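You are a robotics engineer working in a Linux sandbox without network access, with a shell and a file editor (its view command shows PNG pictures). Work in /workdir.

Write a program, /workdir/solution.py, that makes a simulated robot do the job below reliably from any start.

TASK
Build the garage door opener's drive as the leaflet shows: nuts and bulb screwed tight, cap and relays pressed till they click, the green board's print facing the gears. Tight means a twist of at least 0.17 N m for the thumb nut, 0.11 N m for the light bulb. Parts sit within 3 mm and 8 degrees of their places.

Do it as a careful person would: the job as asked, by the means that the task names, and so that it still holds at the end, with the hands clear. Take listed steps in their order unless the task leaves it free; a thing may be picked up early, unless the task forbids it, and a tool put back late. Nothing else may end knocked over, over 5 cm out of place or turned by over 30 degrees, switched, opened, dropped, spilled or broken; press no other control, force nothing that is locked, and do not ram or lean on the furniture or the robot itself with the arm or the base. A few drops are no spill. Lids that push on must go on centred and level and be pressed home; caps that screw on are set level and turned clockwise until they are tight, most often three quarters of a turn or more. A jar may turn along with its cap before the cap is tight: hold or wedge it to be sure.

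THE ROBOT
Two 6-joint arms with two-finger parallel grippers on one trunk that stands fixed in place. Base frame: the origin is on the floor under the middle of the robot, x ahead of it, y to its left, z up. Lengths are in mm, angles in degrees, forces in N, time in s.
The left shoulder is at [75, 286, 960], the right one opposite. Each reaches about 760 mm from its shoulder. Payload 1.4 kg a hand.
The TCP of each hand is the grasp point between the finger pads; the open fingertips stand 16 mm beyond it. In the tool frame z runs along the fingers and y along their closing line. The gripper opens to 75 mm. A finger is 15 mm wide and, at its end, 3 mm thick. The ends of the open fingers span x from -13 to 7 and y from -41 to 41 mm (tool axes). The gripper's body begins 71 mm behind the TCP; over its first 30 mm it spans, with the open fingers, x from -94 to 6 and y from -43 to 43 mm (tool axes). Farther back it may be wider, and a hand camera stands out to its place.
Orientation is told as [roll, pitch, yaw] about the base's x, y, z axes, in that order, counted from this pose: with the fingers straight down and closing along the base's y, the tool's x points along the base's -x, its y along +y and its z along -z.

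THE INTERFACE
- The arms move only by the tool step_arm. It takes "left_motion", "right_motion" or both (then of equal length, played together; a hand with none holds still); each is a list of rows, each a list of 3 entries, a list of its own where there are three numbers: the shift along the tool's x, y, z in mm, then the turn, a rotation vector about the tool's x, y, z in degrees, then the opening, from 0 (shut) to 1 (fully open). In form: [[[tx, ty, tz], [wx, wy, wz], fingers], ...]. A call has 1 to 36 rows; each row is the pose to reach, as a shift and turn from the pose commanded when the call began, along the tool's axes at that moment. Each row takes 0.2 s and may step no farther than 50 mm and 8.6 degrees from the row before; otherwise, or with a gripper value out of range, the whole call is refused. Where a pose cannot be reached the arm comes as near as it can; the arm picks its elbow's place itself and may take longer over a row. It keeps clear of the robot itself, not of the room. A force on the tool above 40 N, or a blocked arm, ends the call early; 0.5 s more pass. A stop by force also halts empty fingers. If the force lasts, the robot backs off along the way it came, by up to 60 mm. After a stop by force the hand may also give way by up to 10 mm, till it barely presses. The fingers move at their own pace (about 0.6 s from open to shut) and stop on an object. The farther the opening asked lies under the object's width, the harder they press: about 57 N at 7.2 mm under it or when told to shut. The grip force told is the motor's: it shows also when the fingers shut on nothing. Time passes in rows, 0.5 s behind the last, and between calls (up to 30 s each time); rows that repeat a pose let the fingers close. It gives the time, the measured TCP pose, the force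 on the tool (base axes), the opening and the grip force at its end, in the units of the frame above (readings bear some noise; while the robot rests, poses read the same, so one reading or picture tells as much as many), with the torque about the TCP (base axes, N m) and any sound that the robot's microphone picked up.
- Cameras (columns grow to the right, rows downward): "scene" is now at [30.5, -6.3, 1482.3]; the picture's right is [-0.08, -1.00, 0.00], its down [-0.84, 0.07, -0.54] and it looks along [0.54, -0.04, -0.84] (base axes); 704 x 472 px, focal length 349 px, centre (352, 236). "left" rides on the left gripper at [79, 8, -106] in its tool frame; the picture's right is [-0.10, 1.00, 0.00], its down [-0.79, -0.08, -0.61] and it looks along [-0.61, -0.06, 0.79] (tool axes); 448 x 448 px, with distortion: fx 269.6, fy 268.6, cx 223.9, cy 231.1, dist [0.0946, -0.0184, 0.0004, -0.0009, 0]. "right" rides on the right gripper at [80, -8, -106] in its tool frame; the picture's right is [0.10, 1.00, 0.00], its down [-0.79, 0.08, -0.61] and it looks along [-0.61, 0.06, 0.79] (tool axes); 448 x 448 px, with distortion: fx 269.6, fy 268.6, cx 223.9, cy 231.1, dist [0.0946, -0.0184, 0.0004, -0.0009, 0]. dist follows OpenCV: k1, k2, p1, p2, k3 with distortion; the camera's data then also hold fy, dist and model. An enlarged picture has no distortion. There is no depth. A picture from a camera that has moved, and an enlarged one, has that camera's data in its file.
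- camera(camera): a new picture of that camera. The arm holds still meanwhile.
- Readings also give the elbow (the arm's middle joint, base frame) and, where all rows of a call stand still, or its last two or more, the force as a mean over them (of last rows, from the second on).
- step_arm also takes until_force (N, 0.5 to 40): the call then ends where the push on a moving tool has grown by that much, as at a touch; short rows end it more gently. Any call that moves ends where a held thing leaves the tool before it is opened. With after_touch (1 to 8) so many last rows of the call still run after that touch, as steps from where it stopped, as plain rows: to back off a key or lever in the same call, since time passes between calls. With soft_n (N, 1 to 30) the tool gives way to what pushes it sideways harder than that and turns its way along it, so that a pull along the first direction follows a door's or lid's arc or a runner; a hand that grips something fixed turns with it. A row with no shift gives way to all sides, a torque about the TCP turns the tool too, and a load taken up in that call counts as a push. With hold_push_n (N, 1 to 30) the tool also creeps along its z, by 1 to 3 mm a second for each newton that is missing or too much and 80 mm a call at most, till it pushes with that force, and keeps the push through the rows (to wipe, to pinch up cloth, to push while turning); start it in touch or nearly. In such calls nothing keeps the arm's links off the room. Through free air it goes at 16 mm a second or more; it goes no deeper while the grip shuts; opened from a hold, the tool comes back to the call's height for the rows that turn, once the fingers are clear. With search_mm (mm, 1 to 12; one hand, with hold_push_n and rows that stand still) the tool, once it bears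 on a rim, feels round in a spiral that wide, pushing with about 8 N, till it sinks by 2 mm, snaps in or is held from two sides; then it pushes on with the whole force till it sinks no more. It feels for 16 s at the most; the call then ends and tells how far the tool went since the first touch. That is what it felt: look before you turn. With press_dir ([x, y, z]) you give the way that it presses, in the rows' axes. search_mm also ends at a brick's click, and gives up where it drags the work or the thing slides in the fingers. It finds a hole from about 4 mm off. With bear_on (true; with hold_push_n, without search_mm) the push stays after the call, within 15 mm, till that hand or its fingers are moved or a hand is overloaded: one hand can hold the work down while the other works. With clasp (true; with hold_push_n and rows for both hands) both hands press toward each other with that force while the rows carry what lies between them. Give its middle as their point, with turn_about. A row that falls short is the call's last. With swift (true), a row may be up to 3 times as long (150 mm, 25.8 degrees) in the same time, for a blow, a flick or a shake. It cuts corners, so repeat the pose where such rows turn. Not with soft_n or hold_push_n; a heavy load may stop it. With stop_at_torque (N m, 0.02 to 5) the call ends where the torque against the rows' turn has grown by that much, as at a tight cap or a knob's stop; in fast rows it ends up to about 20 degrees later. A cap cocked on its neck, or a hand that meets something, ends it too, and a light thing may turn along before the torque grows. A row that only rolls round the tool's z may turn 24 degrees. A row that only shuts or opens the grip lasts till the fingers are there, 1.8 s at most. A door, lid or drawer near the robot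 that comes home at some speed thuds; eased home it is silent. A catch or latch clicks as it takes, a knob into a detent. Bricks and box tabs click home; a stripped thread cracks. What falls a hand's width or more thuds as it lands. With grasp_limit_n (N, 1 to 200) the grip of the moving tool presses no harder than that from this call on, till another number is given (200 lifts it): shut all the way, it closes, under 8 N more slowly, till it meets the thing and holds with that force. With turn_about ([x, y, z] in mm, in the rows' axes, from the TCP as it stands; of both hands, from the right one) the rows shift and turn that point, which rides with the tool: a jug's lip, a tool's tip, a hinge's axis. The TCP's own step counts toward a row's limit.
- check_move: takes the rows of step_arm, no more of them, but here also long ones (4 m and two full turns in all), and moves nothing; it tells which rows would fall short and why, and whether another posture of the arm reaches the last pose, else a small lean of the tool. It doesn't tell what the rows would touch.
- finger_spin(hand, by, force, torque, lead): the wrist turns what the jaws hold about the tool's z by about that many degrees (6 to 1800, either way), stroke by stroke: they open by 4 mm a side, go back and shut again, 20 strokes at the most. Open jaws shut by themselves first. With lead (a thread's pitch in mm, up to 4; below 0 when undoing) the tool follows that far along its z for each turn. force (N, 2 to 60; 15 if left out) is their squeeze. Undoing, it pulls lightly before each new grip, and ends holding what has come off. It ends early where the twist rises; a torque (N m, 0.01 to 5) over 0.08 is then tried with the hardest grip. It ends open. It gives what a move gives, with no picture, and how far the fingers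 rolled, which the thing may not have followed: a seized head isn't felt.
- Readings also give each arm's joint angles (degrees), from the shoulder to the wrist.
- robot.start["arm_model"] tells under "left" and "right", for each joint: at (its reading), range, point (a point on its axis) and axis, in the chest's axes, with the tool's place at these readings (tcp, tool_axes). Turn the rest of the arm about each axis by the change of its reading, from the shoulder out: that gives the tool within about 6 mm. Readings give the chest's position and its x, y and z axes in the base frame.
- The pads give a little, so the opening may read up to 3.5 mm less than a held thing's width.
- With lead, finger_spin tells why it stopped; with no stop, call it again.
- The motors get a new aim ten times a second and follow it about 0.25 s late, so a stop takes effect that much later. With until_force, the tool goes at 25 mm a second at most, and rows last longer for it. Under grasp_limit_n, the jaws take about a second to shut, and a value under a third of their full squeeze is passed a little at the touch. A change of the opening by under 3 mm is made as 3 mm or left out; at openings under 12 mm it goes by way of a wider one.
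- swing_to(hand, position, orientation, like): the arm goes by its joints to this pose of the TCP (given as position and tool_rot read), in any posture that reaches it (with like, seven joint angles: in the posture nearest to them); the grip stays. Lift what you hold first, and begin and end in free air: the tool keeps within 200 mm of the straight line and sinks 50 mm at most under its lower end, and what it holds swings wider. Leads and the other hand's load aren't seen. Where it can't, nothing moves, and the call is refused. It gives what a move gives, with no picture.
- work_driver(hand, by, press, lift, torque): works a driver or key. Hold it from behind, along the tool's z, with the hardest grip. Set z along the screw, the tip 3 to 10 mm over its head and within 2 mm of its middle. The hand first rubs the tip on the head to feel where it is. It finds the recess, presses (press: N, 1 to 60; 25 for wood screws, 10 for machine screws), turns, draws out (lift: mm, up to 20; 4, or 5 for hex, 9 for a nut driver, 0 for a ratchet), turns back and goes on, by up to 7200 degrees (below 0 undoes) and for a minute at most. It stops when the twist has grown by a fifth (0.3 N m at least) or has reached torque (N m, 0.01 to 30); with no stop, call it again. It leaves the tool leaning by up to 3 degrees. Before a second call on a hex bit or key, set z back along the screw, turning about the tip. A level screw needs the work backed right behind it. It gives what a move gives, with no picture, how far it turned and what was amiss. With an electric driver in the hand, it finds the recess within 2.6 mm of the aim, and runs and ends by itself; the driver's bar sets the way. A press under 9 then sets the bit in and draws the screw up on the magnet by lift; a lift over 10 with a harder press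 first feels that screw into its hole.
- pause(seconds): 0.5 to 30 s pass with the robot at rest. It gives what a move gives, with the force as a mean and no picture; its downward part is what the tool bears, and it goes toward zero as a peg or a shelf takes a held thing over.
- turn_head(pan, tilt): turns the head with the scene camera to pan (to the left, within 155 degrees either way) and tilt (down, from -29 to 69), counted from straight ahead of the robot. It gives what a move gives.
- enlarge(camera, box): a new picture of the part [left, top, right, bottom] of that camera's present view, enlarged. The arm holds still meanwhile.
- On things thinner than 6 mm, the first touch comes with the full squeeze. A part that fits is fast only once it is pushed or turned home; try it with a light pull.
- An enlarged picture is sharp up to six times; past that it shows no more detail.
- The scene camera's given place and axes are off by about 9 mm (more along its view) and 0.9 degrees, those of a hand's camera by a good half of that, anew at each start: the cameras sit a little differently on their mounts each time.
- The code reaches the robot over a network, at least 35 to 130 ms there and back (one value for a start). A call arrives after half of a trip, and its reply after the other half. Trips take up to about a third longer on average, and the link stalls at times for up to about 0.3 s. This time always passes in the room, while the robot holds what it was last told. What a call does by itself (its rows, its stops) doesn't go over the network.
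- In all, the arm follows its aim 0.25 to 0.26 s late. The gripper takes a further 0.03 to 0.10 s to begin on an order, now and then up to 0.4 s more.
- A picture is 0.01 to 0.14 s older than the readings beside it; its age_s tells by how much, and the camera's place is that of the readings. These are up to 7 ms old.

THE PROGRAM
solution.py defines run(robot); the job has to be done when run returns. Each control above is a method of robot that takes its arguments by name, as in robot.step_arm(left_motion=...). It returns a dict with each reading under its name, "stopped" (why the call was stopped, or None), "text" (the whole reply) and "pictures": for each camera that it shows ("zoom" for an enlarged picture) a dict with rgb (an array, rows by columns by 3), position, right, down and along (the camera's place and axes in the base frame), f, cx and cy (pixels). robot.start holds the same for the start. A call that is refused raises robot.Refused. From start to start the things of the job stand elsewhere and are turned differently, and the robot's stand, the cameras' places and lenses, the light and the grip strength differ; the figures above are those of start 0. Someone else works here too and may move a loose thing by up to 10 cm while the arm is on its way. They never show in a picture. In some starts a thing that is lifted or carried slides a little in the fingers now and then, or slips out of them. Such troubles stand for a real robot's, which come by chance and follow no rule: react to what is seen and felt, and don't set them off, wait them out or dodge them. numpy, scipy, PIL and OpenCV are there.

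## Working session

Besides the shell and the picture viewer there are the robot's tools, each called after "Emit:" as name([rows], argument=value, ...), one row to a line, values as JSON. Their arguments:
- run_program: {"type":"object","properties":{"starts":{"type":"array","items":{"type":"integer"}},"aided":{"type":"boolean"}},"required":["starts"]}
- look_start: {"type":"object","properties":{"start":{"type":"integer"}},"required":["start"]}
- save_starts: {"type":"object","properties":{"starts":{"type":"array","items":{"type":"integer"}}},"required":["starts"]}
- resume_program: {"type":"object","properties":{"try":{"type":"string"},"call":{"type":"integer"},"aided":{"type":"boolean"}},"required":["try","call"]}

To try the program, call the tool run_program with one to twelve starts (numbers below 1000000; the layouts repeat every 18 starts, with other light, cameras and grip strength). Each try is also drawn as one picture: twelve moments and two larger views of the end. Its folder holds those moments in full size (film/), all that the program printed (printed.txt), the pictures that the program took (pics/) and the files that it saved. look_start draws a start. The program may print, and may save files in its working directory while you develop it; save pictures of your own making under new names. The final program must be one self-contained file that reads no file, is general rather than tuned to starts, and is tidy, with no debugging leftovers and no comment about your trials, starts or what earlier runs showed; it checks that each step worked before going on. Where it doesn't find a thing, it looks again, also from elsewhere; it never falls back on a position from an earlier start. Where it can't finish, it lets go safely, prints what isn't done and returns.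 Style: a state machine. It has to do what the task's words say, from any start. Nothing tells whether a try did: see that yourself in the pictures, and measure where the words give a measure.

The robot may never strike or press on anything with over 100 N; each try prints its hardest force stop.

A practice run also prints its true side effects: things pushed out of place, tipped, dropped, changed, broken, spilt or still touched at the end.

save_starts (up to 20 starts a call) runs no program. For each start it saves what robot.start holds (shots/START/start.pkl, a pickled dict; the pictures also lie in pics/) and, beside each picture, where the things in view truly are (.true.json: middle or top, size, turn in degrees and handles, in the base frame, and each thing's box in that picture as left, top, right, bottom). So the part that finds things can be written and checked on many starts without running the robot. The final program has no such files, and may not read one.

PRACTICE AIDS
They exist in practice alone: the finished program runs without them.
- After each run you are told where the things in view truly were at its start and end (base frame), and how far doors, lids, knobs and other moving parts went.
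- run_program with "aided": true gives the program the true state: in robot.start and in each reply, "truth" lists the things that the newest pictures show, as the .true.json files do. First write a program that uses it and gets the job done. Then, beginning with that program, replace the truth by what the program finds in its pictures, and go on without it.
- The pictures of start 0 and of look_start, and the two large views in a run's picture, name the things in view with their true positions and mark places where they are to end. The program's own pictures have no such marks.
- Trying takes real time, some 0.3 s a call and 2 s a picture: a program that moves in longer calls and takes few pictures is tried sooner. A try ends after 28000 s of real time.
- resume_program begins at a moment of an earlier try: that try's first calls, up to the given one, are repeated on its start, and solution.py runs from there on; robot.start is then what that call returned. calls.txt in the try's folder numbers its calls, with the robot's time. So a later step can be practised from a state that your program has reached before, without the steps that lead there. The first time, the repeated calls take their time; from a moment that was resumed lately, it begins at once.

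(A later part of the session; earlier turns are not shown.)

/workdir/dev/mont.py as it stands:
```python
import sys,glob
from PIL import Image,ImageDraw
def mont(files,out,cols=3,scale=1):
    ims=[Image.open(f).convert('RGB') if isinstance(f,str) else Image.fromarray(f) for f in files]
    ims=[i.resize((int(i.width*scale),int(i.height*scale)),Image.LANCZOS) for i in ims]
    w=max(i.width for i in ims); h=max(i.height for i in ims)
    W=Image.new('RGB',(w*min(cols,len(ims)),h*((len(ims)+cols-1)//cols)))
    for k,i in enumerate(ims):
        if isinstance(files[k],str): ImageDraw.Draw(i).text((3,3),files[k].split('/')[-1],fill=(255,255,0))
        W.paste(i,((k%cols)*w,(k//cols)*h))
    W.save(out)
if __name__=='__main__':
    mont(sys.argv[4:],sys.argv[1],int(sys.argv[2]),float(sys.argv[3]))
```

```bash
cd /workdir; cat src/f_world.py; cat dev/plans.py dev/prog.py dev/dbg.py; cat solution.py
```

```text
# ---------------------------------------------------------------------------------------------
# The bench as the scene camera shows it
# ---------------------------------------------------------------------------------------------
GREYS = ('light', 'dark')
AROUND = np.array([level(bearing) for bearing in range(0, 360, 45)])


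class Trouble(Exception):
    """A step did not work out as it should."""


class Thing:
    def __init__(self, shape, X, kind=None):
        self.shape, self.X, self.kind = shape, X, kind
        skin = np.concatenate(list(shape.hulls()))
        self.bounds = np.array([skin.min(0) - 3, skin.max(0) + 3])

    @property
    def middle(self):
        return apply(self.X, self.bounds.mean(0))

    def distance(self, points, beyond):
        """The points' distances, worked out exactly only where they may be under beyond."""
        local = apply(inv(self.X), points)
        found = np.maximum(self.bounds[0] - local, local - self.bounds[1]).max(1)
        near = np.flatnonzero(found < beyond)
        for batch in np.array_split(near, len(near) // 4000 + 1):
            found[batch] = self.shape.distance(local[batch])
        return found


def levelled(X, z):
    """A pose set upright on the level z."""
    return pose(turns(2, heading(X[:3, 0])), (X[0, 3], X[1, 3], z))


def zoom_box(uv, size):
    """The box of a picture's shape and within it that holds these pixels."""
    width = np.clip((np.ptp(uv, axis=0) / size).max(), 1 / 6, 1) * size
    low = np.clip((uv.min(0) + uv.max(0) - width) / 2, 0, size - width)
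    return [int(round(value)) for value in np.r_[low, low + width]]


class World:
    HEAD_POSES = [(0, 57), (8, 52), (-8, 62)]
    BENCH = ((330, -480), (700, 480))
    ZONES = dict(left=((290, -20), (740, 620)), right=((290, -620), (770, 30)))

    def __init__(self, robot):
        self.robot = robot
        self.table = 740.0
        self.chassis = self.leaflet = self.camera = self.wood = None
        self.correction = np.eye(4)
        self.trays, self.holders, self.placed, self.clutter, self.loose = {}, {}, {}, [], []
        self.views, self.changes, self.mistakes = [], [], []

    def fixtures(self):
        things = [self.chassis, self.leaflet, *self.trays.values(), *self.holders.values(), *self.clutter,
                  *self.placed.values()]
        return [thing for thing in things if thing]

    def things(self, skip=None):
        return [thing for thing in self.fixtures() + self.loose if thing is not skip]

    def seat(self, step):
        return self.chassis.X @ step.seat

    def in_the_way(self, view, point, skip=None):
        """The things that may hide what is around a point, as shapes with poses."""
        line = point - np.outer(np.arange(0, 200, 20), unit(point - view.T[:3, 3]))
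        return [(thing.shape, thing.X) for thing in self.things(skip)
                if thing not in [*self.trays.values(), *self.clutter] and thing.distance(line, 0).min() < 60]

    def clearance(self, poses, spheres, skip=None, enough=20):
        """For each pose, how far the spheres that ride on it stay from everything."""
        points = apply(poses, spheres[:, :3]).reshape(-1, 3)
        radii = np.tile(spheres[:, 3], len(poses))
        found = points[:, 2] - self.table
        for thing in self.things(skip):
            found = np.minimum(found, thing.distance(points, radii + enough))
        return (found - radii).reshape(len(poses), len(spheres)).min(1)

    # The scene camera

    def turn_head(self, pan, tilt):
        self.robot.turn_head(pan=pan, tilt=tilt)
        self.camera = View(self.robot.camera(camera='scene')['pictures']['scene'])
        self.correction = np.eye(4)

    def look(self, points):
        """An enlarged picture that holds these points."""
        uv = self.camera.project(apply(inv(self.correction), points))
        box = zoom_box(uv, np.array(self.camera.free.shape[::-1]))
        view = View(self.robot.enlarge(camera='scene', box=box)['pictures']['zoom'])
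        view.T = self.correction @ view.T
        return view

    def look_at(self, point, radius):
        return self.look(point + radius * np.r_[np.eye(3), -np.eye(3)])

    def look_over(self, low, high):
        return self.look(np.array(list(itertools.product(*zip(low, high), (self.table, self.table + 90)))))

    # The fixtures

    def find_chassis(self, overview):
        grey = overview.colours(self.wood)
        ground = overview.on_level(overview.pixels(), self.table + 20)
        grey = (grey['light'] | grey['dark']) & (abs(ground[..., 0] - 490) < 170) & (abs(ground[..., 1]) < 380)
        for _, uv in peaks(grey, 200 * overview.scale(np.array([500, 0, self.table])), 3):
            at = overview.on_level(uv, self.table + 20) - 20 * EZ
            view = self.look_at(at + 20 * EZ, 165)
            poses = [pose(R, at) for R in turns(2, np.arange(0, 360, 8))]
            match = search(CHASSIS, poses, view, spread(25, (2, 2, 6)), 60 * view.scale(at))[0]
            if match.score > 0.4:
                return self.refit_chassis(match.X)
        return None

    def refit_chassis(self, X, stiffness=spread(15, 3)):
        view = self.look(apply(X, list(itertools.product((-135, 135), (-95, 95), (0, 80)))))
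        others = [(thing.shape, thing.X) for thing in self.placed.values()]
        match = search(CHASSIS, [X], view, stiffness, 12, others)[0]
        match = fit(CHASSIS, match.X, [view], match.X, stiffness, (5, 3, 3), others)
        debug('chassis', match.score, difference(match.X, X))
        return match.X if match.score > 0.5 else None

    def follow_chassis(self):
        """Makes sure of where the chassis stands, and moves what is built into it along."""
        along_bench = spread((15, 15, 0.02), (0.005, 0.005, 3))
        X = self.refit_chassis(self.chassis.X, along_bench)
        if X is None:
            X = self.find_chassis(self.look_over(*self.BENCH))
            X = X if X is None else self.refit_chassis(levelled(X, self.table), along_bench)
        if X is None:
            raise Trouble('the chassis is not to be seen')
        move = levelled(X, self.table) @ inv(self.chassis.X)
        if norm(difference(move @ self.chassis.X, self.chassis.X) * (1, 1, 1, 2, 2, 2)) > 1.5:
            for thing in (self.chassis, *self.placed.values()):
                thing.X = move @ thing.X

    def level_on(self, X):
        """Sets the camera's pose right, given that the chassis, seen at X, stands level."""
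        self.table = X[2, 3]
        self.chassis = Thing(CHASSIS, levelled(X, self.table))
        self.correction = self.chassis.X @ inv(X) @ self.correction

    def find_leaflet(self):
        view = self.look(np.array([(680, -380, self.table), (680, 380, self.table), (950, 0, self.table + 290)]))
        poses = [pose(turns(2, yaw) @ LEAFLET_LEAN, (700, y, self.table)) for yaw in (-94, -88, -82) for y in (-90, 0, 90)]
        stiffness = spread((40, 40, 3), (3, 3, 5))
        match = polished(LEAFLET, search(LEAFLET, poses, view, stiffness, 70)[0], view, stiffness, 10 * AROUND)
        self.leaflet = Thing(LEAFLET, match.X) if match.score > 0.4 else None

    def find_tray(self, side, view):
        whole = tray_shape(side)
        outward = EY if side == 'left' else -EY
        poses = [pose(turns(2, yaw), self.chassis.X[:3, 3] + ahead * EX + aside * outward)
                 for yaw in np.arange(-99, -80, 3) for ahead in (-45, 45) for aside in (260, 350)]
        others, stiffness = [(CHASSIS, self.chassis.X)], spread((20, 20, 0.5), (0.05, 0.05, 3))
        match = search(whole, poses, view, stiffness, 55 * view.scale(poses[0][:3, 3]), others)[0]
        view = self.look(apply(match.X, list(itertools.product((-125, 125), (-135, 135), (0, 30)))))
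        match = search(whole, [match.X], view, stiffness, 15, others)[0]
        match = polished(whole, match, view, stiffness, 6 * AROUND, others)
        match = fit(whole, match.X, [view], match.X, spread((5, 5, 2), (0.1, 0.1, 1)), (3, 3), others)
        if match.score > 0.3:
            X = levelled(match.X, match.X[2, 3])
            self.trays[side] = Thing(tray_shape(side, holders=False), X)
            self.holders[side] = Thing(tray_shape(side, slab=False), X)
        return match.score > 0.3

    def bulky(self, view, mask):
        """Those patches of a mask that are far larger than any part."""
        size = int(70 * view.scale(self.chassis.middle))
        discs = [cv2.getStructuringElement(cv2.MORPH_ELLIPSE, (size + more, size + more)) for more in (0, size // 6)]
        closed = cv2.morphologyEx(np.uint8(mask), cv2.MORPH_CLOSE, np.ones((3, 3)))
        return cv2.dilate(cv2.erode(closed, discs[0]), discs[1]) > 0

    def find_clutter(self):
        """Takes each bulky, coloured thing beside the trays for a heap to keep clear of."""
        view = self.look_over((300, -800), (700, 800))
        colours, ground = view.colours(self.wood), view.on_level(view.pixels(), self.table + 15)
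        mask = (colours['blue'] | colours['red'] | colours['green']) & (ground[..., 0] > 280) & (ground[..., 0] < 800)
        count, labels = cv2.connectedComponents(np.uint8(self.bulky(view, mask & ~self.covered(view))))
        for label in range(1, count):
            low, high = np.percentile(ground[labels == label][:, :2], (0.5, 99.5), 0)
            heap = Shape().box((*low, 0), (*high, 50), 0).box((*low + 30, 0), (*high - 30, 130), 0)
            self.clutter.append(Thing(heap, pose(at=self.table * EZ)))

    def find_fixtures(self):
        overview = self.look_over(*self.BENCH)
        self.wood = np.median(overview.tones()[..., :2], (0, 1))
        X = self.find_chassis(overview)
        if X is None:
            return False
        self.level_on(X)
        self.find_leaflet()
        self.trays, self.holders, self.clutter = {}, {}, []
        self.find_clutter()
        return all([self.find_tray(side, self.look_over(*zone)) for side, zone in self.ZONES.items()])

    # The loose parts

    def rested(self, kind, X, eye):
        """The pose slid along the line of sight until the part rests on something."""
        ray = unit(apply(X, kind.middle) - eye)
        slides = np.outer(np.arange(-60, 90, 0.75), ray)
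        points = (apply(X, kind.skin) + slides[:, None]).reshape(-1, 3)
        gap = points[:, 2] - self.table
        for thing in (self.chassis, *self.trays.values()):
            gap = np.minimum(gap, thing.distance(points, 1))
        return shifted(X, slides[np.argmax(gap.reshape(len(slides), -1).min(1) < 0)])

    def review(self, afresh):
        """Looks the bench over, notes what has changed, and forgets the parts that lay there."""
        before, self.views = self.views, [self.look_over(*zone) for zone in self.ZONES.values()]
        changes = []
        for side, old, new in zip(self.ZONES, before, self.views):
            change = new.tones() - old.tones()
            change = cv2.medianBlur(np.uint8(norm(change - np.median(change, (0, 1))) > 0.13), 3)
            changes.append((new, change))
            for thing in list(self.loose):
                inside = new.silhouette(thing.shape, thing.X) > 0
                if inside.any() and change[inside].mean() > 0.3:
                    debug('gone', thing.kind.name, change[inside].mean())
                    self.loose.remove(thing)
            tray, still = self.trays[side], spread((20, 20, 0.01), (0.01, 0.01, 5))
            then, now = (fit(tray.shape, tray.X, [view], tray.X, still) for view in (old, new))
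            if now.score < 0.7 * then.score or norm(difference(now.X, then.X)) > 1.5:
                debug('tray moved', side, now.score, then.score, difference(now.X, then.X))
                self.find_tray(side, new)
        self.changes = changes if afresh else self.changes + changes

    def changed(self, view):
        """Where a picture shows places that have looked different of late."""
        ground = view.on_level(view.pixels(), self.table + 20)
        return sum((old.sample(change, ground) for old, change in self.changes), 0 * view.free) > 0

    def covered(self, view):
        """Where a picture shows the bare chassis, the leaflet, clutter or a known part."""
        things = set(self.things()) - {self.chassis, *self.trays.values(), *self.holders.values()}
        known = sum((view.silhouette(thing.shape, thing.X, 2) for thing in things), 0 * view.free) > 0
        return known | (view.silhouette(CHASSIS, self.chassis.X, 2) > 0) & ~self.changed(view)

    @staticmethod
    def judge(kind, match, view, colour, covered):
        """How well a fit agrees with the picture's edges and colours."""
        inside = view.silhouette(kind.shape, match.X)
        rim = cv2.dilate(inside, np.ones((9, 9), np.uint8)) > cv2.dilate(inside, np.ones((3, 3), np.uint8))
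        inside, colour = inside > 0, colour if kind.colour not in GREYS else colour & ~covered
        if not (inside.any() and rim.any()):
            return 0.0
        return match.score + 0.5 * (min(colour[inside].mean(), 0.8) - colour[rim].mean()) - 0.2 * covered[inside].mean()

    def identify(self, kind, view, middle):
        """The best pose for a part of this kind that shows near a point, and its merit."""
        others, eye, covered = self.in_the_way(view, middle), view.T[:3, 3], self.covered(view)
        colour = view.colours(self.wood)[kind.colour]
        reach = (8 + 0.4 * max(kind.height, kind.width)) * view.scale(middle)
        found = []
        for orientations, tilt, bonus in ((kind.rests, 0.1, 0.07), (kind.leans, 8, 0)):
            poses = [self.rested(kind, kind.at(R, middle), eye) for R in orientations]
            for match in kind.sightings(poses, view, spread(6, (tilt, tilt, 10)), reach, others):
                found.append((self.judge(kind, match, view, colour, covered) + bonus, match.X))
        merit, X = max(found, key=lambda entry: entry[0])
        X = self.rested(kind, max(kind.ways(X), key=lambda way: way[2, 2]), eye)
        for seat in [self.seat(step) for step in STEPS if step.kind is kind and step not in self.placed]:
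            if norm(np.subtract(*view.project(apply(np.array([X, seat]), [kind.middle])[:, 0]))) < 8 * view.scale(middle):
                X = kind.at(X[:3, :3], apply(seat, kind.middle))
        mistaken = sum(other is kind and norm(at - apply(X, kind.middle)) < 15 for other, at in self.mistakes)
        return merit - 0.12 * mistaken, X

    def unexplained(self, view):
        """Masks of the colours and of the changes on the bench, without whatever is far larger than a part."""
        masks = dict(view.colours(self.wood), changed=self.changed(view))
        ground = view.on_level(view.pixels(), self.table + 20)[..., :2]
        inside = np.any([np.all((ground > low) & (ground < np.add(high, (60, 0))), 2) for low, high in self.ZONES.values()], 0)
        inside &= ~self.bulky(view, (masks['light'] | masks['dark'] | masks['blue']) & ~masks['changed']) & (view.free > 0)
        return {name: mask & inside for name, mask in masks.items()}

    def seeds(self, kind, views, masks):
        """Points where a part of this kind may be: by a change, by its colour, and tall ones by their edges."""
        by_change, by_colour, by_edges = [], [], []
        for view, mask in zip(views, masks):
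            covered, scale = self.covered(view), view.scale(self.chassis.middle)
            size = np.sqrt(kind.width * max(kind.height, kind.width / 3)) * scale
            height = self.table + TRAY_TOP + min(kind.height, kind.width) / 2
            for seeds, patch in ((by_change, mask['changed']), (by_colour, mask[kind.colour])):
                seeds += [(density, view.on_level(uv, height)) for density, uv in peaks(patch & ~covered, size, 6)]
            if kind.height > 60:
                grid = np.array(list(itertools.product(range(335, 770, 90), range(-585, 620, 90), [self.table])))
                poses = pose(at=grid[view.shows(view.project(grid))])
                for score, X in roughly(kind.shape, poses, view, 50 * scale):
                    if covered[view.silhouette(kind.shape, X) > 0].mean() < 0.7:
                        by_edges.append((score, apply(X, kind.middle)))
        by_change, by_colour, by_edges = (
            [point for _, point in sorted(seeds, key=lambda seed: -seed[0])] for seeds in (by_change, by_colour, by_edges))
        return by_colour[:2] + by_change[:3] + by_edges[:2] + by_colour[2:6] + by_edges[2:4]

    def find_parts(self, wanted, views, look_at):
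        """Looks for so many parts of each kind in these pictures, and more closely by the given means."""
        masks, close = [self.unexplained(view) for view in views], []
        for kind in KINDS:
            for _ in range(wanted[kind]):
                found = []
                for point in self.seeds(kind, views, masks):
                    view = next((v for v in close if v.shows(v.project(point[None]), 65 * v.scale(point))[0]), None)
                    if view is None:
                        view = look_at(point, 60)
                        close.append(view)
                    found.append(self.identify(kind, view, point))
                    if found[-1][0] > 0.9:
                        break
                merit, X = max(found, key=lambda entry: entry[0], default=(0, None))
                debug_found(kind, found)
                if merit > 0.6:
                    self.loose.append(Thing(kind.shape, X, kind))
from fake import *
class R: pass
def hands(s):
    r=R(); r.start=pickle.load(open(f'/workdir/shots/{s}/start.pkl','rb')); return [Hand(r,'left'),Hand(r,'right')]
def world(run):
    f=f'/tmp/W_{run}.pkl'; W=World(Fake(run)); W.turn_head(0,57); W.find_fixtures()
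    if os.path.exists(f): W.loose=[Thing(KINDS[k].shape,X,KINDS[k]) for k,X in pickle.load(open(f,'rb'))]
    else: W.review(True); W.find_parts({k:k.count for k in KINDS},W.views,W.look_at); pickle.dump([(KINDS.index(t.kind),t.X) for t in W.loose],open(f,'wb')); report(W,int(run.split('start')[1]))
    return W
if __name__=='__main__':
  for run in sys.argv[1:]:
    W=world(run); H=hands(int(run.split('start')[1])%18); out=[]; t=time.process_time()
    for st in STEPS:
        P=Plan(W,H,st); c=[(P.pick(t,H),t) for t in W.loose if t.kind is st.kind]
        if c:
            p,th=min(c,key=lambda a:a[0].cost); W.loose.remove(th)
            if p.cost<9: pass
            elif p.cost<NEVER: out.append(f"{st.name[-7:]}:{p.hand.side[0]}{P.grips.lean[p.family]}{'' if P.seating[p.hand][p.family]<p.cost else 'H'}={p.cost:.0f}")
            else: out.append(f"{st.name}:NEVER(seat {P.seating[H[0]].min():.0f},{P.seating[H[1]].min():.0f} pick {[len(P.picks(h,th,None)) for h in H]})")
        if c and min(viewpoint(W,h,th,[])[0] for h in H)>8: out.append('view%.0f'%min(viewpoint(W,h,th,[])[0] for h in H))
        if st.twist:
            try: k=plan_stroke(W,H,st); out.append(f'<{k.hand.side[0]}{np.ptp(k.angles):.0f}@{angle(-k.G[:3,2],EZ):.0f}>')
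            except Trouble: out.append('<NOSTROKE>')
        W.placed[st]=Thing(st.kind.shape,W.seat(st),st.kind)
    print(run,round(time.process_time()-t),' '.join(out))
def upto(run,name):
    W=world(run); H=hands(int(run.split('start')[1])%18)
    for st in STEPS:
        th=[t for t in W.loose if t.kind is st.kind][0]
        if st.name==name: return W,H,st,th
        W.loose.remove(th); W.placed[st]=Thing(st.kind.shape,W.seat(st),st.kind)
def culprit(W,T,sp,skip=None):
    p=apply(T,sp[:,:3]); best=((p[:,2]-W.table-sp[:,3]).min(),'table',sp[np.argmin(p[:,2]-sp[:,3]),:3])
    for t in W.things(skip):
        d=t.distance(p,99)-sp[:,3]; nm=t.kind.name if t.kind else 'chassis' if t is W.chassis else 'leaflet' if t is W.leaflet else 'tray' if t in W.trays else 'holder' if t in W.holders else 'clutter'
        if d.min()<best[0]: best=(d.min(),nm,sp[np.argmin(d),:3])
    return f'{best[0]:.0f}{best[1][:5]}@{best[2][0]:.0f},{best[2][2]:.0f}'
import collections,scipy.spatial.distance,itertools,enum,functools,numpy as np,cv2,glob,pickle,time,os
np.set_printoptions(precision=2,suppress=True,linewidth=200)
for _f in sorted(glob.glob('/workdir/src/[a-y]_*.py')): exec(compile(open(_f).read(),_f,'exec'))
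exec(compile(open('/workdir/dev/dbg.py').read(),'/workdir/dev/dbg.py','exec'))
# debugging hooks (development only)
_log=open('log.txt','a',buffering=1); _n=[0]; _print=print; _job=[None]
def fmt(x):
    if isinstance(x,np.ndarray): return '['+' '.join(f'{a:.1f}' if abs(x).max()>1.001 else f'{a:.2f}' for a in x.ravel())+']'
    return f'{x:.2f}' if isinstance(x,(float,np.floating)) else str(x)
def debug(*a): _log.write('   '+' '.join(map(fmt,a))+'\n')
def print(*a): debug('!!',*a); _print(*map(fmt,a))
T0=time.time(); LIMIT=[1800]
class Late(Exception): pass
def debug_state(job,state):
    if time.time()-T0>LIMIT[0]: raise Late()
    _job[0]=job; _log.write(f"{state.name} {job.step.name if job.step else ''} t={max(h.reply['clock'] for h in job.hands):.0f} call={getattr(job.world.robot,'n',0)} cpu={time.process_time():.0f}\n")
    if state.name in('NEXT','INSPECT','CARRY','SCREW'): save_state(job,state)
def overlay(view,shape,X,others=()):
    im=view.rgb.copy(); _,uv,n,w=seen_edges(shape,X,view,others,most=3000)
    for u in uv: cv2.circle(im,tuple(np.rint(u*8).astype(int)),5,(255,0,255),-1,cv2.LINE_AA,3)
    return im
def snap(tag,view,im,data):
    _n[0]+=1; os.makedirs('dbg',exist_ok=True); cv2.putText(im,f'{_n[0]} {tag}',(3,14),0,.5,(0,255,255),1,cv2.LINE_AA)
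    cv2.imwrite(f'dbg/{_n[0]:03d}.jpg',im[...,::-1]); pickle.dump(dict(tag=tag,pic=getattr(_job[0].world.robot,'npic',0),T=view.T,**data),open(f'dbg/{_n[0]:03d}.pkl','wb')); return _n[0]
def debug_sight(hand,kind,view,match,X):
    n=snap(f'{kind.name} {match.score:.2f}',view,overlay(view,kind.shape,match.X,hand.in_the_way()),dict(kind=kind.name,X=match.X,X0=X,tool=hand.tool,gap=hand.gap,score=match.score,held=hand.held is not None))
    debug(f'#{n} sight',hand.side[0],match.score,int(match.count),apply(match.X,kind.middle)-apply(X,kind.middle),'turn',round(float(angle(match.X[:3,2],X[:3,2])),1))
def debug_bearings(hand,view,match,d):
    n=snap(f'chassis {match.score:.2f}',view,overlay(view,CHASSIS,match.X,hand.in_the_way()),dict(X=match.X,q=hand.q,tool=hand.tool,gap=hand.gap))
    debug(f'#{n} bearings',hand.side[0],match.score,int(match.count),d)
class Counted:
    def __init__(s,robot,n=0): s.r=robot; s.n=n; s.npic=0; s.start=robot.start; s.Refused=robot.Refused
    def __getattr__(s,k):
        f=getattr(s.r,k)
        def g(**a):
            s.n+=1; r=f(**a)
            if k in('enlarge','camera'): s.npic=s.n
            extra=[l for l in r['text'].splitlines() if not l.startswith(('clock','left','right','chest','head pan'))] if k in('step_arm','swing_to','finger_spin') else []
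            if extra: debug('TEXT',' / '.join(extra)[:300])
            return r
        return g
class _P(pickle.Pickler):
    def persistent_id(s,o):
        if isinstance(o,Counted): return 'robot'
        if isinstance(o,Kind): return ('k',KINDS.index(o))
        if isinstance(o,Step): return ('s',STEPS.index(o))
        if isinstance(o,Plan): return 'plan'
        if isinstance(o,Shape):
            for i,k in enumerate(KINDS):
                if k.shape is o: return ('h',i)
            if o is CHASSIS: return 'chassis'
def save_state(job,state):
    os.makedirs('st',exist_ok=True)
    cam=job.world.camera; cam.fields={}; cam.soft=None
    with open(f'st/{job.world.robot.n}.pkl','wb') as f: _P(f).dump(({k:v for k,v in job.__dict__.items() if not callable(v)},state.name))
def load_state(robot,path):
    class U(pickle.Unpickler):
        def persistent_load(s,p):
            if p=='robot': return robot
            if p=='plan': return None
            if p=='chassis': return CHASSIS
            return {'k':lambda i:KINDS[i],'s':lambda i:STEPS[i],'h':lambda i:KINDS[i].shape}[p[0]](p[1])
    d,state=U(open(path,'rb')).load(); job=Job.__new__(Job); job.__dict__.update(d); robot.n=int(os.path.basename(path)[:-4])
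    if job.step: job.plan=Plan(job.world,job.hands,job.step)
    return job,State[state]
def debug_found(kind,found):
    m=max([f[0] for f in found],default=0)
    if m<.85 or getattr(_job[0],'step',None): debug('found',kind.name,np.array([f[0] for f in found]+[0]),*([max(found,key=lambda f:f[0])[1][:3,3]] if found else []))
def debug_follow(hand,q):
    if abs(hand.q-q).max()>1: debug('lag',hand.side[0],hand.q-q)
def dev_run(robot,only=None,resume=None,skip=True,limit=1800,troubles=2):
    "runs the job; a failed step is skipped so that later ones get tried"
    global print
    LIMIT[0]=limit; Job.TROUBLES_PER_STEP=troubles; R=Counted(robot); out=[]; print=lambda *a:(debug('!!',*a),out.append(' '.join(map(fmt,a))))
    if resume: job,state=load_state(R,resume)
    else: job,state=Job(R),State.SURVEY
    _job[0]=job; nxt=job.next; failed=[]
    def next_():
        while only and job.todo and not only(job.todo[0]):
            st=job.todo.pop(0); job.skipped=getattr(job,'skipped',[])+[st]
        return nxt()
    job.next=next_; job.missing=lambda:collections.Counter(s.kind for s in job.todo+getattr(job,'skipped',[]))-collections.Counter(t.kind for t in job.world.loose)
    try:
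        while True:
            job.run(state)
            if not(skip and job.todo and job.step): break
            failed.append(job.todo.pop(0).name); state=State.NEXT
            if STEPS.index(job.step)<8: job.todo=[s for s in job.todo if STEPS.index(s)>11]
    except Late: debug('LATE'); _print('late at',job.step.name)
    except Exception:
        import traceback; debug(traceback.format_exc()); _print(traceback.format_exc()[-500:])
    _print('failed:',failed,'troubles:',len([o for o in out if ': ' in o and 'not done' not in o]))
import sys,os
sys.path.insert(0,'/workdir/dev')
from prog import *
def run(robot):
    s=int(os.getcwd().split('start')[-1])
    dev_run(robot,only=(lambda st:STEPS.index(st)>11) if s>=100 else None,limit=3000)
```

```bash
cd /workdir; cat src/c_vision.py src/e_arm.py; cat dev/lg.sh dev/ld.py dev/fake.py
```

```text
# ---------------------------------------------------------------------------------------------
# Vision: shapes are matched to the edges in pictures
# ---------------------------------------------------------------------------------------------
CHANNELS = np.array([[0.33, 0.34, 0.33], [0.7, -0.7, 0], [0.3, 0.3, -0.6]], np.float32)


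class View:
    """A picture without distortion, the camera's pose T, and what may stand in the way."""

    def __init__(self, picture, steady=True):
        self.rgb, self.steady = np.asarray(picture['rgb']), steady
        self.f, self.centre = picture['f'], np.array([picture['cx'], picture['cy']]) - 0.5
        along = unit(picture['along'])
        right = unit(cross(picture['down'], along))
        self.T = pose(np.c_[right, cross(along, right), along], picture['position'])
        self.soft = cv2.GaussianBlur(cv2.transform(self.rgb.astype(np.float32), CHANNELS), (0, 0), 0.7)
        self.free = np.ones(self.rgb.shape[:2], np.uint8)
        self.glare = cv2.erode(np.uint8(self.rgb.min(2) > 244), np.ones((5, 5), np.uint8))
        self.fields = {}

    def project(self, points):
        local = (points - self.T[:3, 3]) @ self.T[:3, :3]
        return local[..., :2] / np.maximum(local[..., 2:], 1) * self.f + self.centre

    def ray(self, uv):
        uv = (np.asarray(uv, float) - self.centre) / self.f
        return unit(np.concatenate([uv, np.ones_like(uv[..., :1])], -1) @ self.T[:3, :3].T)

    def on_level(self, uv, z):
        ray = self.ray(uv)
        return self.T[:3, 3] + ray * ((z - self.T[2, 3]) / np.minimum(ray[..., 2:], -0.05))

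    def shows(self, uv, border=3):
        inside = np.all((uv > border) & (uv < np.array(self.free.shape[::-1]) - 1 - border), 1)
        inside[inside] = self.free[uv[inside, 1].astype(int), uv[inside, 0].astype(int)] > 0
        return inside

    def scale(self, point):
        """Pixels for each millimetre at that point."""
        return self.f / max((point - self.T[:3, 3]) @ self.T[:3, 2], 20)

    def sample(self, image, points):
        """An image of this view's size, read where a grid of points shows."""
        uv = self.project(points).astype(np.float32)
        return cv2.remap(image, uv[..., 0], uv[..., 1], cv2.INTER_LINEAR)

    def pixels(self):
        return np.dstack(np.indices(self.free.shape)[::-1])

    def silhouette(self, shape, X, grow=0):
        mask = np.zeros_like(self.free)
        for points in shape.hulls():
            corners = np.rint(self.project(apply(X, points)).clip(-9999, 9999)).astype(np.int32)
            cv2.fillConvexPoly(mask, cv2.convexHull(corners), 1)
        return cv2.dilate(mask, np.ones((2 * grow + 1, 2 * grow + 1), np.uint8))

    def tones(self):
        """Logarithms of red over green, of green over blue, and of the brightness."""
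        r, g, b = np.moveaxis(np.log(cv2.GaussianBlur(self.rgb.astype(np.float32), (0, 0), 0.8) + 8), 2, 0)
        return np.dstack([r - g, g - b, (r + g + b) / 3])

    def colours(self, wood):
        """Masks of the parts' colours, judged against the hue of the bench's wood."""
        tones = self.tones()
        a, b, light = np.moveaxis(tones - np.r_[wood, np.percentile(tones[..., 2], 70)].astype(np.float32), 2, 0)
        yellow = (b - 1.8 * a > 0.33) & (a > -0.25) & (b > 0.05)
        red, green, blue = a - b > 0.55, (a < -0.3) & (b > -0.15), b < -0.55
        grey = (b < -0.14) & ~(red | green | blue)
        return dict(yellow=yellow, red=red, green=green, blue=blue, light=grey & (light > -0.65),
                    dark=grey & (light < -0.6), orange=(a + b > 0.3 - 0.25 * light) & (b > 0.12) & ~yellow)

    def edge_field(self, blur):
        """Edge directions as doubled angles, so that parallel edges add up and crossing ones cancel."""
        if blur not in self.fields:
            gx, gy = (cv2.Sobel(self.soft, cv2.CV_32F, *order, scale=1 / 8) for order in ((1, 0), (0, 1)))
            xx, yy, xy = (gx * gx).sum(2), (gy * gy).sum(2), (gx * gy).sum(2)
            faint = (0.035 * (self.soft[..., 0] + 40)) ** 2
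            field = np.dstack([xx - yy, 2 * xy]) * (self.free / (xx + yy + faint))[..., None]
            self.fields[blur] = cv2.GaussianBlur(field, (0, 0), blur) * np.float32(np.sqrt(1 + blur ** 2 / 1.5))
        return self.fields[blur]

    def edges_across(self, uv, normal, reach):
        """The offsets and strengths of the four best edges along each normal."""
        steps = np.arange(-reach - 2, reach + 3, dtype=np.float32)
        strip = 0
        for side in (-1.3, 0, 1.3):
            x = uv[:, :1] + steps * normal[:, :1] + side * normal[:, 1:]
            y = uv[:, 1:] + steps * normal[:, 1:] - side * normal[:, :1]
            strip = strip + cv2.remap(self.soft, x.astype(np.float32), y.astype(np.float32), cv2.INTER_LINEAR,
                                      borderMode=cv2.BORDER_REPLICATE) / 3
        slope = np.sqrt(np.sum((strip[:, 2:] - strip[:, :-2]) ** 2, 2)) / 2
        before, here, after = slope[:, :-2], slope[:, 1:-1], slope[:, 2:]
        offset = steps[2:-2] + 0.5 * (after - before) / np.maximum(2 * here - before - after, 1e-6)
        faint = 0.03 * (strip[:, 2:-2, 0] + 40)
        strength = np.where((here > before) & (here >= after), here ** 2 / (here ** 2 + faint ** 2), 0)
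        best = np.argsort(-strength * (1 + here / 500), 1)[:, :4]
        return np.clip(np.take_along_axis(offset, best, 1), -99, 99), np.take_along_axis(strength, best, 1)


def seen_edges(shape, X, view, others=(), most=900):
    """Which samples of the shape's outline the view shows, with their pixels, normals and weights."""
    eye = apply(inv(X), view.T[:3, 3])
    rows = shape.outline(eye)
    points = apply(X, rows[:, :3])
    uv = view.project(points)
    keep = np.flatnonzero(view.shows(uv) & (rows[:, 6] > 0) & ((points - view.T[:3, 3]) @ view.T[:3, 2] > 20))
    if len(keep) > 2 * most:
        keep = keep[(np.arange(2 * most) * 0.6180339 % 1 * len(keep)).astype(int)]
    keep = keep[~shape.hides(rows[keep, :3], eye)]
    for other, T in others:
        back = inv(T)
        keep = keep[~other.hides(apply(back, points[keep]), apply(back, view.T[:3, 3]), 0.3)]
    tangent = unit(view.project(points[keep] + 0.1 * rows[keep, 3:6] @ X[:3, :3].T) - uv[keep])
    return keep, uv[keep], tangent[:, ::-1] * (1, -1), rows[keep, 6]


def best_shift(view, uv, normal, weight, reach, blur=2.0):
    """The shift in pixels that lays these edge samples best on the picture's edges, and its score."""
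    if len(uv) < 10:
        return np.zeros(2), 0.0
    low = np.floor(uv.min(0)).astype(int)
    at = np.rint(uv).astype(int) - low
    stencil = np.zeros((at[:, 1].max() + 1, at[:, 0].max() + 1, 2), np.float32)
    np.add.at(stencil, (at[:, 1], at[:, 0]), weight[:, None] * np.c_[
        normal[:, 0] ** 2 - normal[:, 1] ** 2, 2 * normal[:, 0] * normal[:, 1]])
    field = cv2.copyMakeBorder(view.edge_field(blur), *[reach] * 4, cv2.BORDER_CONSTANT)
    field = field[low[1]:low[1] + stencil.shape[0] + 2 * reach, low[0]:low[0] + stencil.shape[1] + 2 * reach]
    scores = cv2.matchTemplate(field, stencil, cv2.TM_CCORR) / weight.sum()
    _, score, _, where = cv2.minMaxLoc(scores)
    return np.array(where, float) - reach, score


class Match:
    """A fitted pose X, the share of the outline that was found, and the fit's information matrix."""

    def __init__(self, X, score=0.0, count=0, information=np.zeros((6, 6))):
        self.X, self.score, self.count, self.information = X, score, count, information

    @property
    def evidence(self):
        """Of two poses of one shape in one view, the likelier explains more edges."""
        return (self.score - 0.25) * self.count ** 0.5


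def pick_edges(offsets, strengths, moved, width):
    """Each sample's miss to its likeliest edge, and how far that edge is to be trusted."""
    miss = offsets - moved[:, None]
    likely = strengths * np.exp(-0.5 * (miss / width) ** 2)
    best = np.argmax(likely, 1)[:, None]
    return np.take_along_axis(miss, best, 1)[:, 0], np.take_along_axis(likely, best, 1)[:, 0]


def fit(shape, X, views, prior, stiffness, reaches=(10, 5, 3), others=()):
    """Refines the pose X of a shape in one or more views, held toward a prior pose."""
    match = Match(X)
    for reach in reaches:
        slopes, offsets, strengths, weights = [], [], [], []
        for view in views:
            keep, uv, normal, weight = seen_edges(shape, X, view, others)
            if len(keep) < 6:
                continue
            points = apply(X, shape.outline(apply(inv(X), view.T[:3, 3]))[keep, :3])
            local = (points - view.T[:3, 3]) @ view.T[:3, :3]
            pull = np.c_[normal, -np.sum(normal * local[:, :2], 1) / local[:, 2]] * (view.f / local[:, 2:])
            pull = pull @ view.T[:3, :3].T
            slopes.append(np.c_[pull, cross(points - X[:3, 3], pull) * DEG])
            found = view.edges_across(uv, normal, reach)
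            dazzled = view.glare[uv[:, 1].astype(int), uv[:, 0].astype(int)]
            offsets.append(found[0]), strengths.append(found[1]), weights.append(weight * (1 - 0.85 * dazzled))
        if not slopes:
            return match
        J, offsets, strengths, weights = map(np.concatenate, (slopes, offsets, strengths, weights))
        share = min(1.0, 60 * len(slopes) / weights.sum())
        step, back = np.zeros(6), difference(prior, X)
        for width in np.array([0.6, 0.5, 0.4, 0.3, 0.25, 0.25]) * reach:
            miss, trust = pick_edges(offsets, strengths, J @ step, width)
            w = trust * weights * share / (0.6 * width) ** 2
            information = J.T @ (J * w[:, None])
            step += np.linalg.solve(information + stiffness, J.T @ (w * miss) + stiffness @ (back - step))
        X = nudged(X, step)
        trust = pick_edges(offsets, strengths, J @ step, 1.2)[1]
        match = Match(X, trust @ weights / weights.sum(), weights.sum(), information)
    return match


def roughly(shape, poses, view, reach, others=(), turning=False):
    """Scores and poses, the best first, after moving each by up to reach pixels onto the picture's edges.
    They slide along the bench in the scene camera, and else shift or turn across the line of sight."""
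    tried = []
    for X in poses:
        _, uv, normal, weight = seen_edges(shape, X, view, others, 900 if len(poses) < 6 else 250)
        shift, score = best_shift(view, uv, normal, weight, int(reach))
        if score > 0:
            ends = uv.mean(0) + [0 * shift, shift]
            if view.steady:
                X = shifted(X, np.subtract(*view.on_level(ends[::-1], X[2, 3])))
            elif turning:
                X = turned(X, arc(*view.ray(ends)), view.T[:3, 3])
            else:
                X = shifted(X, view.T[:3, :2] @ shift / view.scale(X[:3, 3]))
            tried.append((score, X))
    return sorted(tried, key=lambda entry: -entry[0])


def search(shape, poses, view, stiffness, reach, others=(), best=3, turning=False, reaches=(10, 7, 5, 3)):
    """Fits, the best first, of a shape that lies in about one of these poses."""
    matches = [fit(shape, X, [view], X, stiffness, reaches, others)
               for _, X in roughly(shape, poses, view, reach, others, turning)[:best]]
    return sorted(matches, key=lambda match: -match.score) or [Match(poses[0])]


def polished(shape, match, view, stiffness, shifts, others=()):
    """The best of the fits that start from a match and from these shifts of it."""
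    starts = [shifted(match.X, shift) for shift in shifts]
    return max([match] + [fit(shape, X, [view], X, stiffness, (5, 4, 3), others) for X in starts], key=lambda m: m.score)


def peaks(mask, size, count):
    """The pixels around which most of a mask lies, for things of about this size."""
    density = cv2.GaussianBlur(mask.astype(np.float32), (0, 0), size / 3)
    found = []
    for _ in range(count):
        _, most, _, where = cv2.minMaxLoc(density)
        if most < 0.12:
            break
        found.append((most, np.array(where, float)))
        cv2.circle(density, where, int(size), 0, -1)
    return found


def line_contrast(view, middle, along, across):
    """How sharply a thin line or step shows within a millimetre of this stretch."""
    image, best = np.log(view.rgb.astype(np.float32) + 8), 0.0
    a, b = (grid[..., None] for grid in np.meshgrid(np.arange(-2, 2.01, 0.1), np.linspace(-1, 1, 100)))
    for skew in np.linspace(-0.06, 0.06, 5) * norm(along):
        red, green, _ = view.sample(image, middle + b * along + (a + skew * b) * across).mean(0).T
        profile = np.c_[(red + green) / 2, 2 * (red - green)]
        best = max(best, norm(profile[7:-7] - (profile[4:-10] + profile[10:-4]) / 2).max())
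    return best
# ---------------------------------------------------------------------------------------------
# Arms: geometry, what the pictures teach about the hand's true place, and soft, sticky joints
# ---------------------------------------------------------------------------------------------
JOINTS = [0, 1, 3, 4, 5, 6]                                   # of the seven readings
STRAIGHT = np.array([0, 0, 0, 0, 90, 0])
STIFFNESS = np.array([80.0, 80, 80, 18, 14, 8]) * DEG         # N m for each degree
FRICTION = np.array([0.25, 0.72, 0.25, 0.25, 0.2, 0.25])      # degrees by which a moving joint trails


class Linkage:
    """Where an arm's joint readings put its tool, and the other way round. Works on arrays."""

    def __init__(self, start, side):
        model = start['arm_model'][side]
        chest = pose(np.array(start['chest axes']).T, start['chest position'])
        self.mirror = np.where([1, 0, 0, 0, 1, 1], -np.sign(model['axis'][0][2]), 1)
        point, q = apply(chest, model['point']), self.angles(model['at'])
        self.limits = np.sort([self.angles(ends) for ends in np.transpose(model['range'])], 0)
        self.base = np.r_[point[0, :2], point[1, 2]]
        self.shoulder = norm(point[1] - self.base)
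        self.upper, self.fore = norm(point[3] - point[1]), norm(point[4] - point[3])
        self.kink = q[1] + q[2] - angle(point[4] - point[3], EZ)
        self.wrist = (point[5] - point[4]) @ turns(2, -q[0]) @ turns(1, q[1:4].sum()) @ EZ
        self.tcp = apply(inv(self.hub(q)), apply(chest, model['tcp']))

    def angles(self, readings):
        """The six joint angles, counted the same way round on both arms."""
        return (np.array(readings)[JOINTS] - STRAIGHT) * self.mirror + STRAIGHT

    def joint_places(self, q):
        """The shoulder, the elbow and the two wrist joints."""
        pitch = np.cumsum(q[..., 1:4], -1) - (0, self.kink, 0)
        links = np.array([self.upper, self.fore, self.wrist])
        zero = np.zeros_like(q[..., :1])
        out = self.shoulder + np.cumsum(np.concatenate([zero, links * np.sin(pitch * DEG)], -1), -1)
        up = np.cumsum(np.concatenate([zero, links * np.cos(pitch * DEG)], -1), -1)
        return self.base + np.stack([out * np.cos(q[..., :1] * DEG), -out * np.sin(q[..., :1] * DEG), up], -1)

    def hub(self, q):
        R = turns(2, -q[..., 0]) @ turns(1, q[..., 1:4].sum(-1) - 180) @ turns(0, q[..., 4] - 90)
        return pose(R @ turns(2, q[..., 5]) @ FINGERS_DOWN, self.joint_places(q)[..., 3, :])

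    def forward(self, q):
        return self.hub(q) @ pose(at=self.tcp)

    def inverse(self, T):
        """The joint angles for tool poses; out of reach, the elbow's angle is not a number."""
        hub = (T @ pose(at=-self.tcp))[..., :3, 3] - self.base
        bearing = heading(hub)
        M = turns(2, -bearing) @ T[..., :3, :3] @ FINGERS_DOWN
        pitch = 180 + np.arctan2(M[..., 0, 2], M[..., 2, 2]) / DEG
        out = norm(hub[..., :2]) - self.shoulder - self.wrist * np.sin(pitch * DEG)
        up = hub[..., 2] - self.wrist * np.cos(pitch * DEG)
        cosine = (out ** 2 + up ** 2 - self.upper ** 2 - self.fore ** 2) / (2 * self.upper * self.fore)
        bend = np.arccos(np.where(abs(cosine) <= 1, cosine, np.nan))
        lift = np.arctan2(out, up) - np.arctan2(self.fore * np.sin(bend), self.upper + self.fore * cosine)
        lift, elbow = lift / DEG, bend / DEG + self.kink
        return np.stack([-bearing, lift, elbow, pitch - lift - elbow, 90 - np.arcsin(M[..., 1, 2].clip(-1, 1)) / DEG,
                         np.arctan2(M[..., 1, 0], M[..., 1, 1]) / DEG], -1)

    def slack(self, q):
        """How many degrees a posture is from a joint's end, a straight or folded elbow, or a folded wrist."""
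        low, high = self.limits + [(0, 0, self.kink + 12, 0, 10, 0), (0, 0, -24, 0, -10, 0)]
        return np.nan_to_num(np.minimum(q - low, high - q).min(-1), nan=-99)

    def jacobian(self, q):
        """The tool's nudge for a degree of each joint, in columns."""
        return difference(self.forward(q + 0.01 * np.eye(6)), self.forward(q)).T / 0.01


class Calibration:
    """Where the fingers truly are: joint offsets, a shift of the base and a nudge of the tool, fitted to
    sightings, and what is left over near the newest one."""
    DOUBT = np.r_[1.5, 1.5, 1.5, 3, 3, 3, 12, 12, 12, 4, 4, 4, 1, 1, 1]
    NOISE = spread(1.2, 0.3)

    def __init__(self, linkage):
        self.linkage = linkage
        self.errors = np.zeros(15)
        self.sightings = []
        self.near, self.rest = np.zeros(6), np.zeros(6)

    def modelled(self, q, errors):
        return shifted(self.linkage.forward(q + errors[:6]), errors[6:9]) @ pose(rot(errors[12:]), errors[9:12])

    def leftover(self, q):
        return self.rest * np.exp(-0.5 * (norm(q - self.near)[..., None] / 30) ** 2)

    def tool(self, q):
        return self.modelled(q + self.leftover(q), self.errors)

    def modelled_joints(self, T):
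        T = shifted(T, -self.errors[6:9]) @ inv(pose(rot(self.errors[12:]), self.errors[9:12]))
        return self.linkage.inverse(T) - self.errors[:6]

    def joints(self, T):
        q = self.modelled_joints(T)
        return q - self.leftover(q)

    def learn(self, q, T, information):
        """Takes in that the tool was seen at T while the joints read q."""
        weight = information - information @ np.linalg.solve(information + self.NOISE, information)
        self.sightings = [s for s in self.sightings if norm(s[0] - q) > 8][-60:] + [(q, T, weight)]
        Q, seen, W = map(np.array, zip(*self.sightings))
        for _ in range(3):
            here = self.modelled(Q, self.errors)
            miss = difference(seen, here)
            J = np.stack([difference(self.modelled(Q, self.errors + d), here) for d in 0.01 * np.eye(15)], -1) / 0.01
            trust = 1 / (1 + np.einsum('ni,nij,nj->n', miss, W, miss) / 30)
            JW = np.swapaxes(J, 1, 2) @ W * (trust / trust.max())[:, None, None]
            self.errors += np.linalg.solve((JW @ J).sum(0) + np.diag(self.DOUBT ** -2),
                                           (JW @ miss[..., None]).sum(0)[:, 0] - self.errors / self.DOUBT ** 2)
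        here = self.modelled(q, self.errors)
        local = np.linalg.solve(information + self.NOISE, information @ difference(T, here))
        self.near, self.rest = q, np.nan_to_num(self.modelled_joints(nudged(here, local)) - q)
#!/bin/bash
# lg.sh run 'from pattern' lines : compact log excerpt
grep -v 'TEXT stops so far: [0-9]*$' /workdir/runs/$1/log.txt | grep -m1 -A${3:-60} "$2" | sed -E 's/ cpu=.*//; s/^([A-Z_]+) .* t=[0-9]+ call=/\1@/; s/ entry [0-9.]+//; s/(bearings . [0-9.]+) [0-9]+ \[([^ ]+ [^ ]+ [^ ]+).*/\1 [\2]/; s/ \[0.00 0.00 0.00\]//; s/^ +//' | cut -c1-130 | awk '/^[A-Z_]+@/{printf "\n%s ",$0;next}{printf "| %s ",$0}'; echo
import os,sys
os.makedirs('/tmp/w',exist_ok=True); sys.path.insert(0,'/workdir/dev'); os.chdir('/tmp/w')
from prog import *
from mont import mont
class _R:
    start=None; Refused=RuntimeError
def state(run,call):
    job,st=load_state(Counted(_R()),f'/workdir/runs/{run}/st/{call}.pkl'); return job
def dbgp(run,n): return pickle.load(open(f'/workdir/runs/{run}/dbg/{n:03d}.pkl','rb'))
from parts import *
class Fake:
    def __init__(s,run):
        P=[loadpic(f) for f in sorted(glob.glob(f'/workdir/runs/{run}/pics/*.png')) if ('scene' in f or 'zoom' in f) and '000_' not in f]
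        s.base=[p for p in P if p['rgb'].shape[1]==704 and p['cx']==352 and p['cy']==236][0]
        s.P=sorted([p for p in P if p['rgb'].shape[1]==704],key=lambda p:p['f'])
    def turn_head(s,**k): pass
    def camera(s,camera): return {'pictures':{'scene':s.base}}
    def enlarge(s,camera,box):
        k=704/(box[2]-box[0]); f=s.base['f']*k; c=(np.array([352,236])-box[:2])*k; out=np.zeros((472,704,3),np.uint8)
        for p in s.P:
            a=f/p['f']; im=p['rgb'] if a>.8 else cv2.GaussianBlur(p['rgb'],(0,0),.35/a)
            M=np.array([[a,0,c[0]-.5-a*(p['cx']-.5)],[0,a,c[1]-.5-a*(p['cy']-.5)]])
            m=cv2.warpAffine(np.ones((472,704),np.uint8),M,(704,472),flags=cv2.INTER_NEAREST); m=cv2.erode(m,np.ones((5,5)))>0
            out[m]=cv2.warpAffine(im,M,(704,472),flags=cv2.INTER_CUBIC,borderMode=cv2.BORDER_REPLICATE)[m]
        return {'pictures':{'zoom':{**s.base,'rgb':out,'f':f,'cx':c[0],'cy':c[1]}}}
NAMES={'bushing':'flanged bushing','shaft':'drive shaft','sprocket':'chain sprocket','spacer':'long spacer','plate':'bearing plate','cap':'shaft cap','board':'logic board','capacitor':'start capacitor','relay':'motor relay','bulb':'light bulb'}
def report(W,s,quiet=True):
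    T=truth(s%18); ch=[t for t in T if t['name']=='opener chassis'][0]; C=pose(turns(2,ch['yaw']),ch['centre'][:2]+[740]); fix=C@inv(W.chassis.X); out=[]
    for th in W.loose:
        c=apply(fix@th.X,th.kind.middle); L=[t for t in T if t['name']==NAMES.get(th.kind.name,th.kind.name)]; tilt=angle(th.X[:3,2],EZ)
        t=min(L,key=lambda t:norm(c-t['centre']),default=None)
        if t is None or norm(c-t['centre'])>30: out.append(f'{th.kind.name}? {c.round()} t{tilt:.0f}'); continue
        d=c-t['centre']; dt=tilt-t.get('tilt',0)
        if not quiet or norm(d)>6 or abs(dt)>8: out.append(f'{th.kind.name} d{d.round()} t{tilt:.0f}/{t.get("tilt",0)}')
    print(s,len(W.loose),'chassis',difference(W.chassis.X,C).round(1)[[0,1,2,5]],'; '.join(out))
def show(W,views):
    return [draw(v,[(t.shape,t.X) for t in W.things()],1) for v in views]
if __name__=='__main__':
    ims=[]
    for run in sys.argv[1:]:
        t=time.process_time(); W=World(Fake(run)); W.turn_head(0,57); ok=W.find_fixtures(); t1=time.process_time()
        W.review(True); W.find_parts({k:k.count for k in KINDS},W.views,W.look_at); print(ok,W.leaflet is not None,round(t1-t,1),round(time.process_time()-t1,1),end=' '); report(W,int(run.split('start')[1]))
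        ims+=show(W,[W.look_over(*z) for z in W.ZONES.values()])
    mont(ims,"/tmp/a%s.png"%sys.argv[1][-1],2,1)
```

```bash
cd /workdir/dev; export OMP_NUM_THREADS=1; python - <<'E'
from sub import *
s=open('plans.py').read().replace('st.twist','st.thread').replace("t in W.trays else","t in W.trays.values() else").replace("t in W.holders else","t in W.holders.values() else")
open('plans.py','w').write(s)
E
cat sub.py; rm -f /tmp/W_*.pkl; (timeout 560 python plans.py 008_start{0..8} > /tmp/p1.txt 2>&1 &); timeout 560 python plans.py 011_start{9..17} > /tmp/p2.txt 2>&1; cat /tmp/p1.txt /tmp/p2.txt | cut -c1-400
```

```text
def sub(f,a,b):
    f='/workdir/src/'+f; s=open(f).read(); assert s.count(a)==1,(f,s.count(a),a); open(f,'w').write(s.replace(a,b))
def between(f,a,b,new):
    f='/workdir/src/'+f; s=open(f).read(); assert s.count(a)==1,(f,s.count(a),a); i=s.index(a); j=s.index(b,i) if b else len(s); open(f,'w').write(s[:i]+new+s[j:])
```

```bash
sleep 30; ps aux | grep plans.py | head; cat /tmp/p1.txt /tmp/p2.txt | cut -c1-400
```

```text
agent     5779  0.0  0.0   4324  2680 ?        S    18:06   0:00 grep plans.py
```

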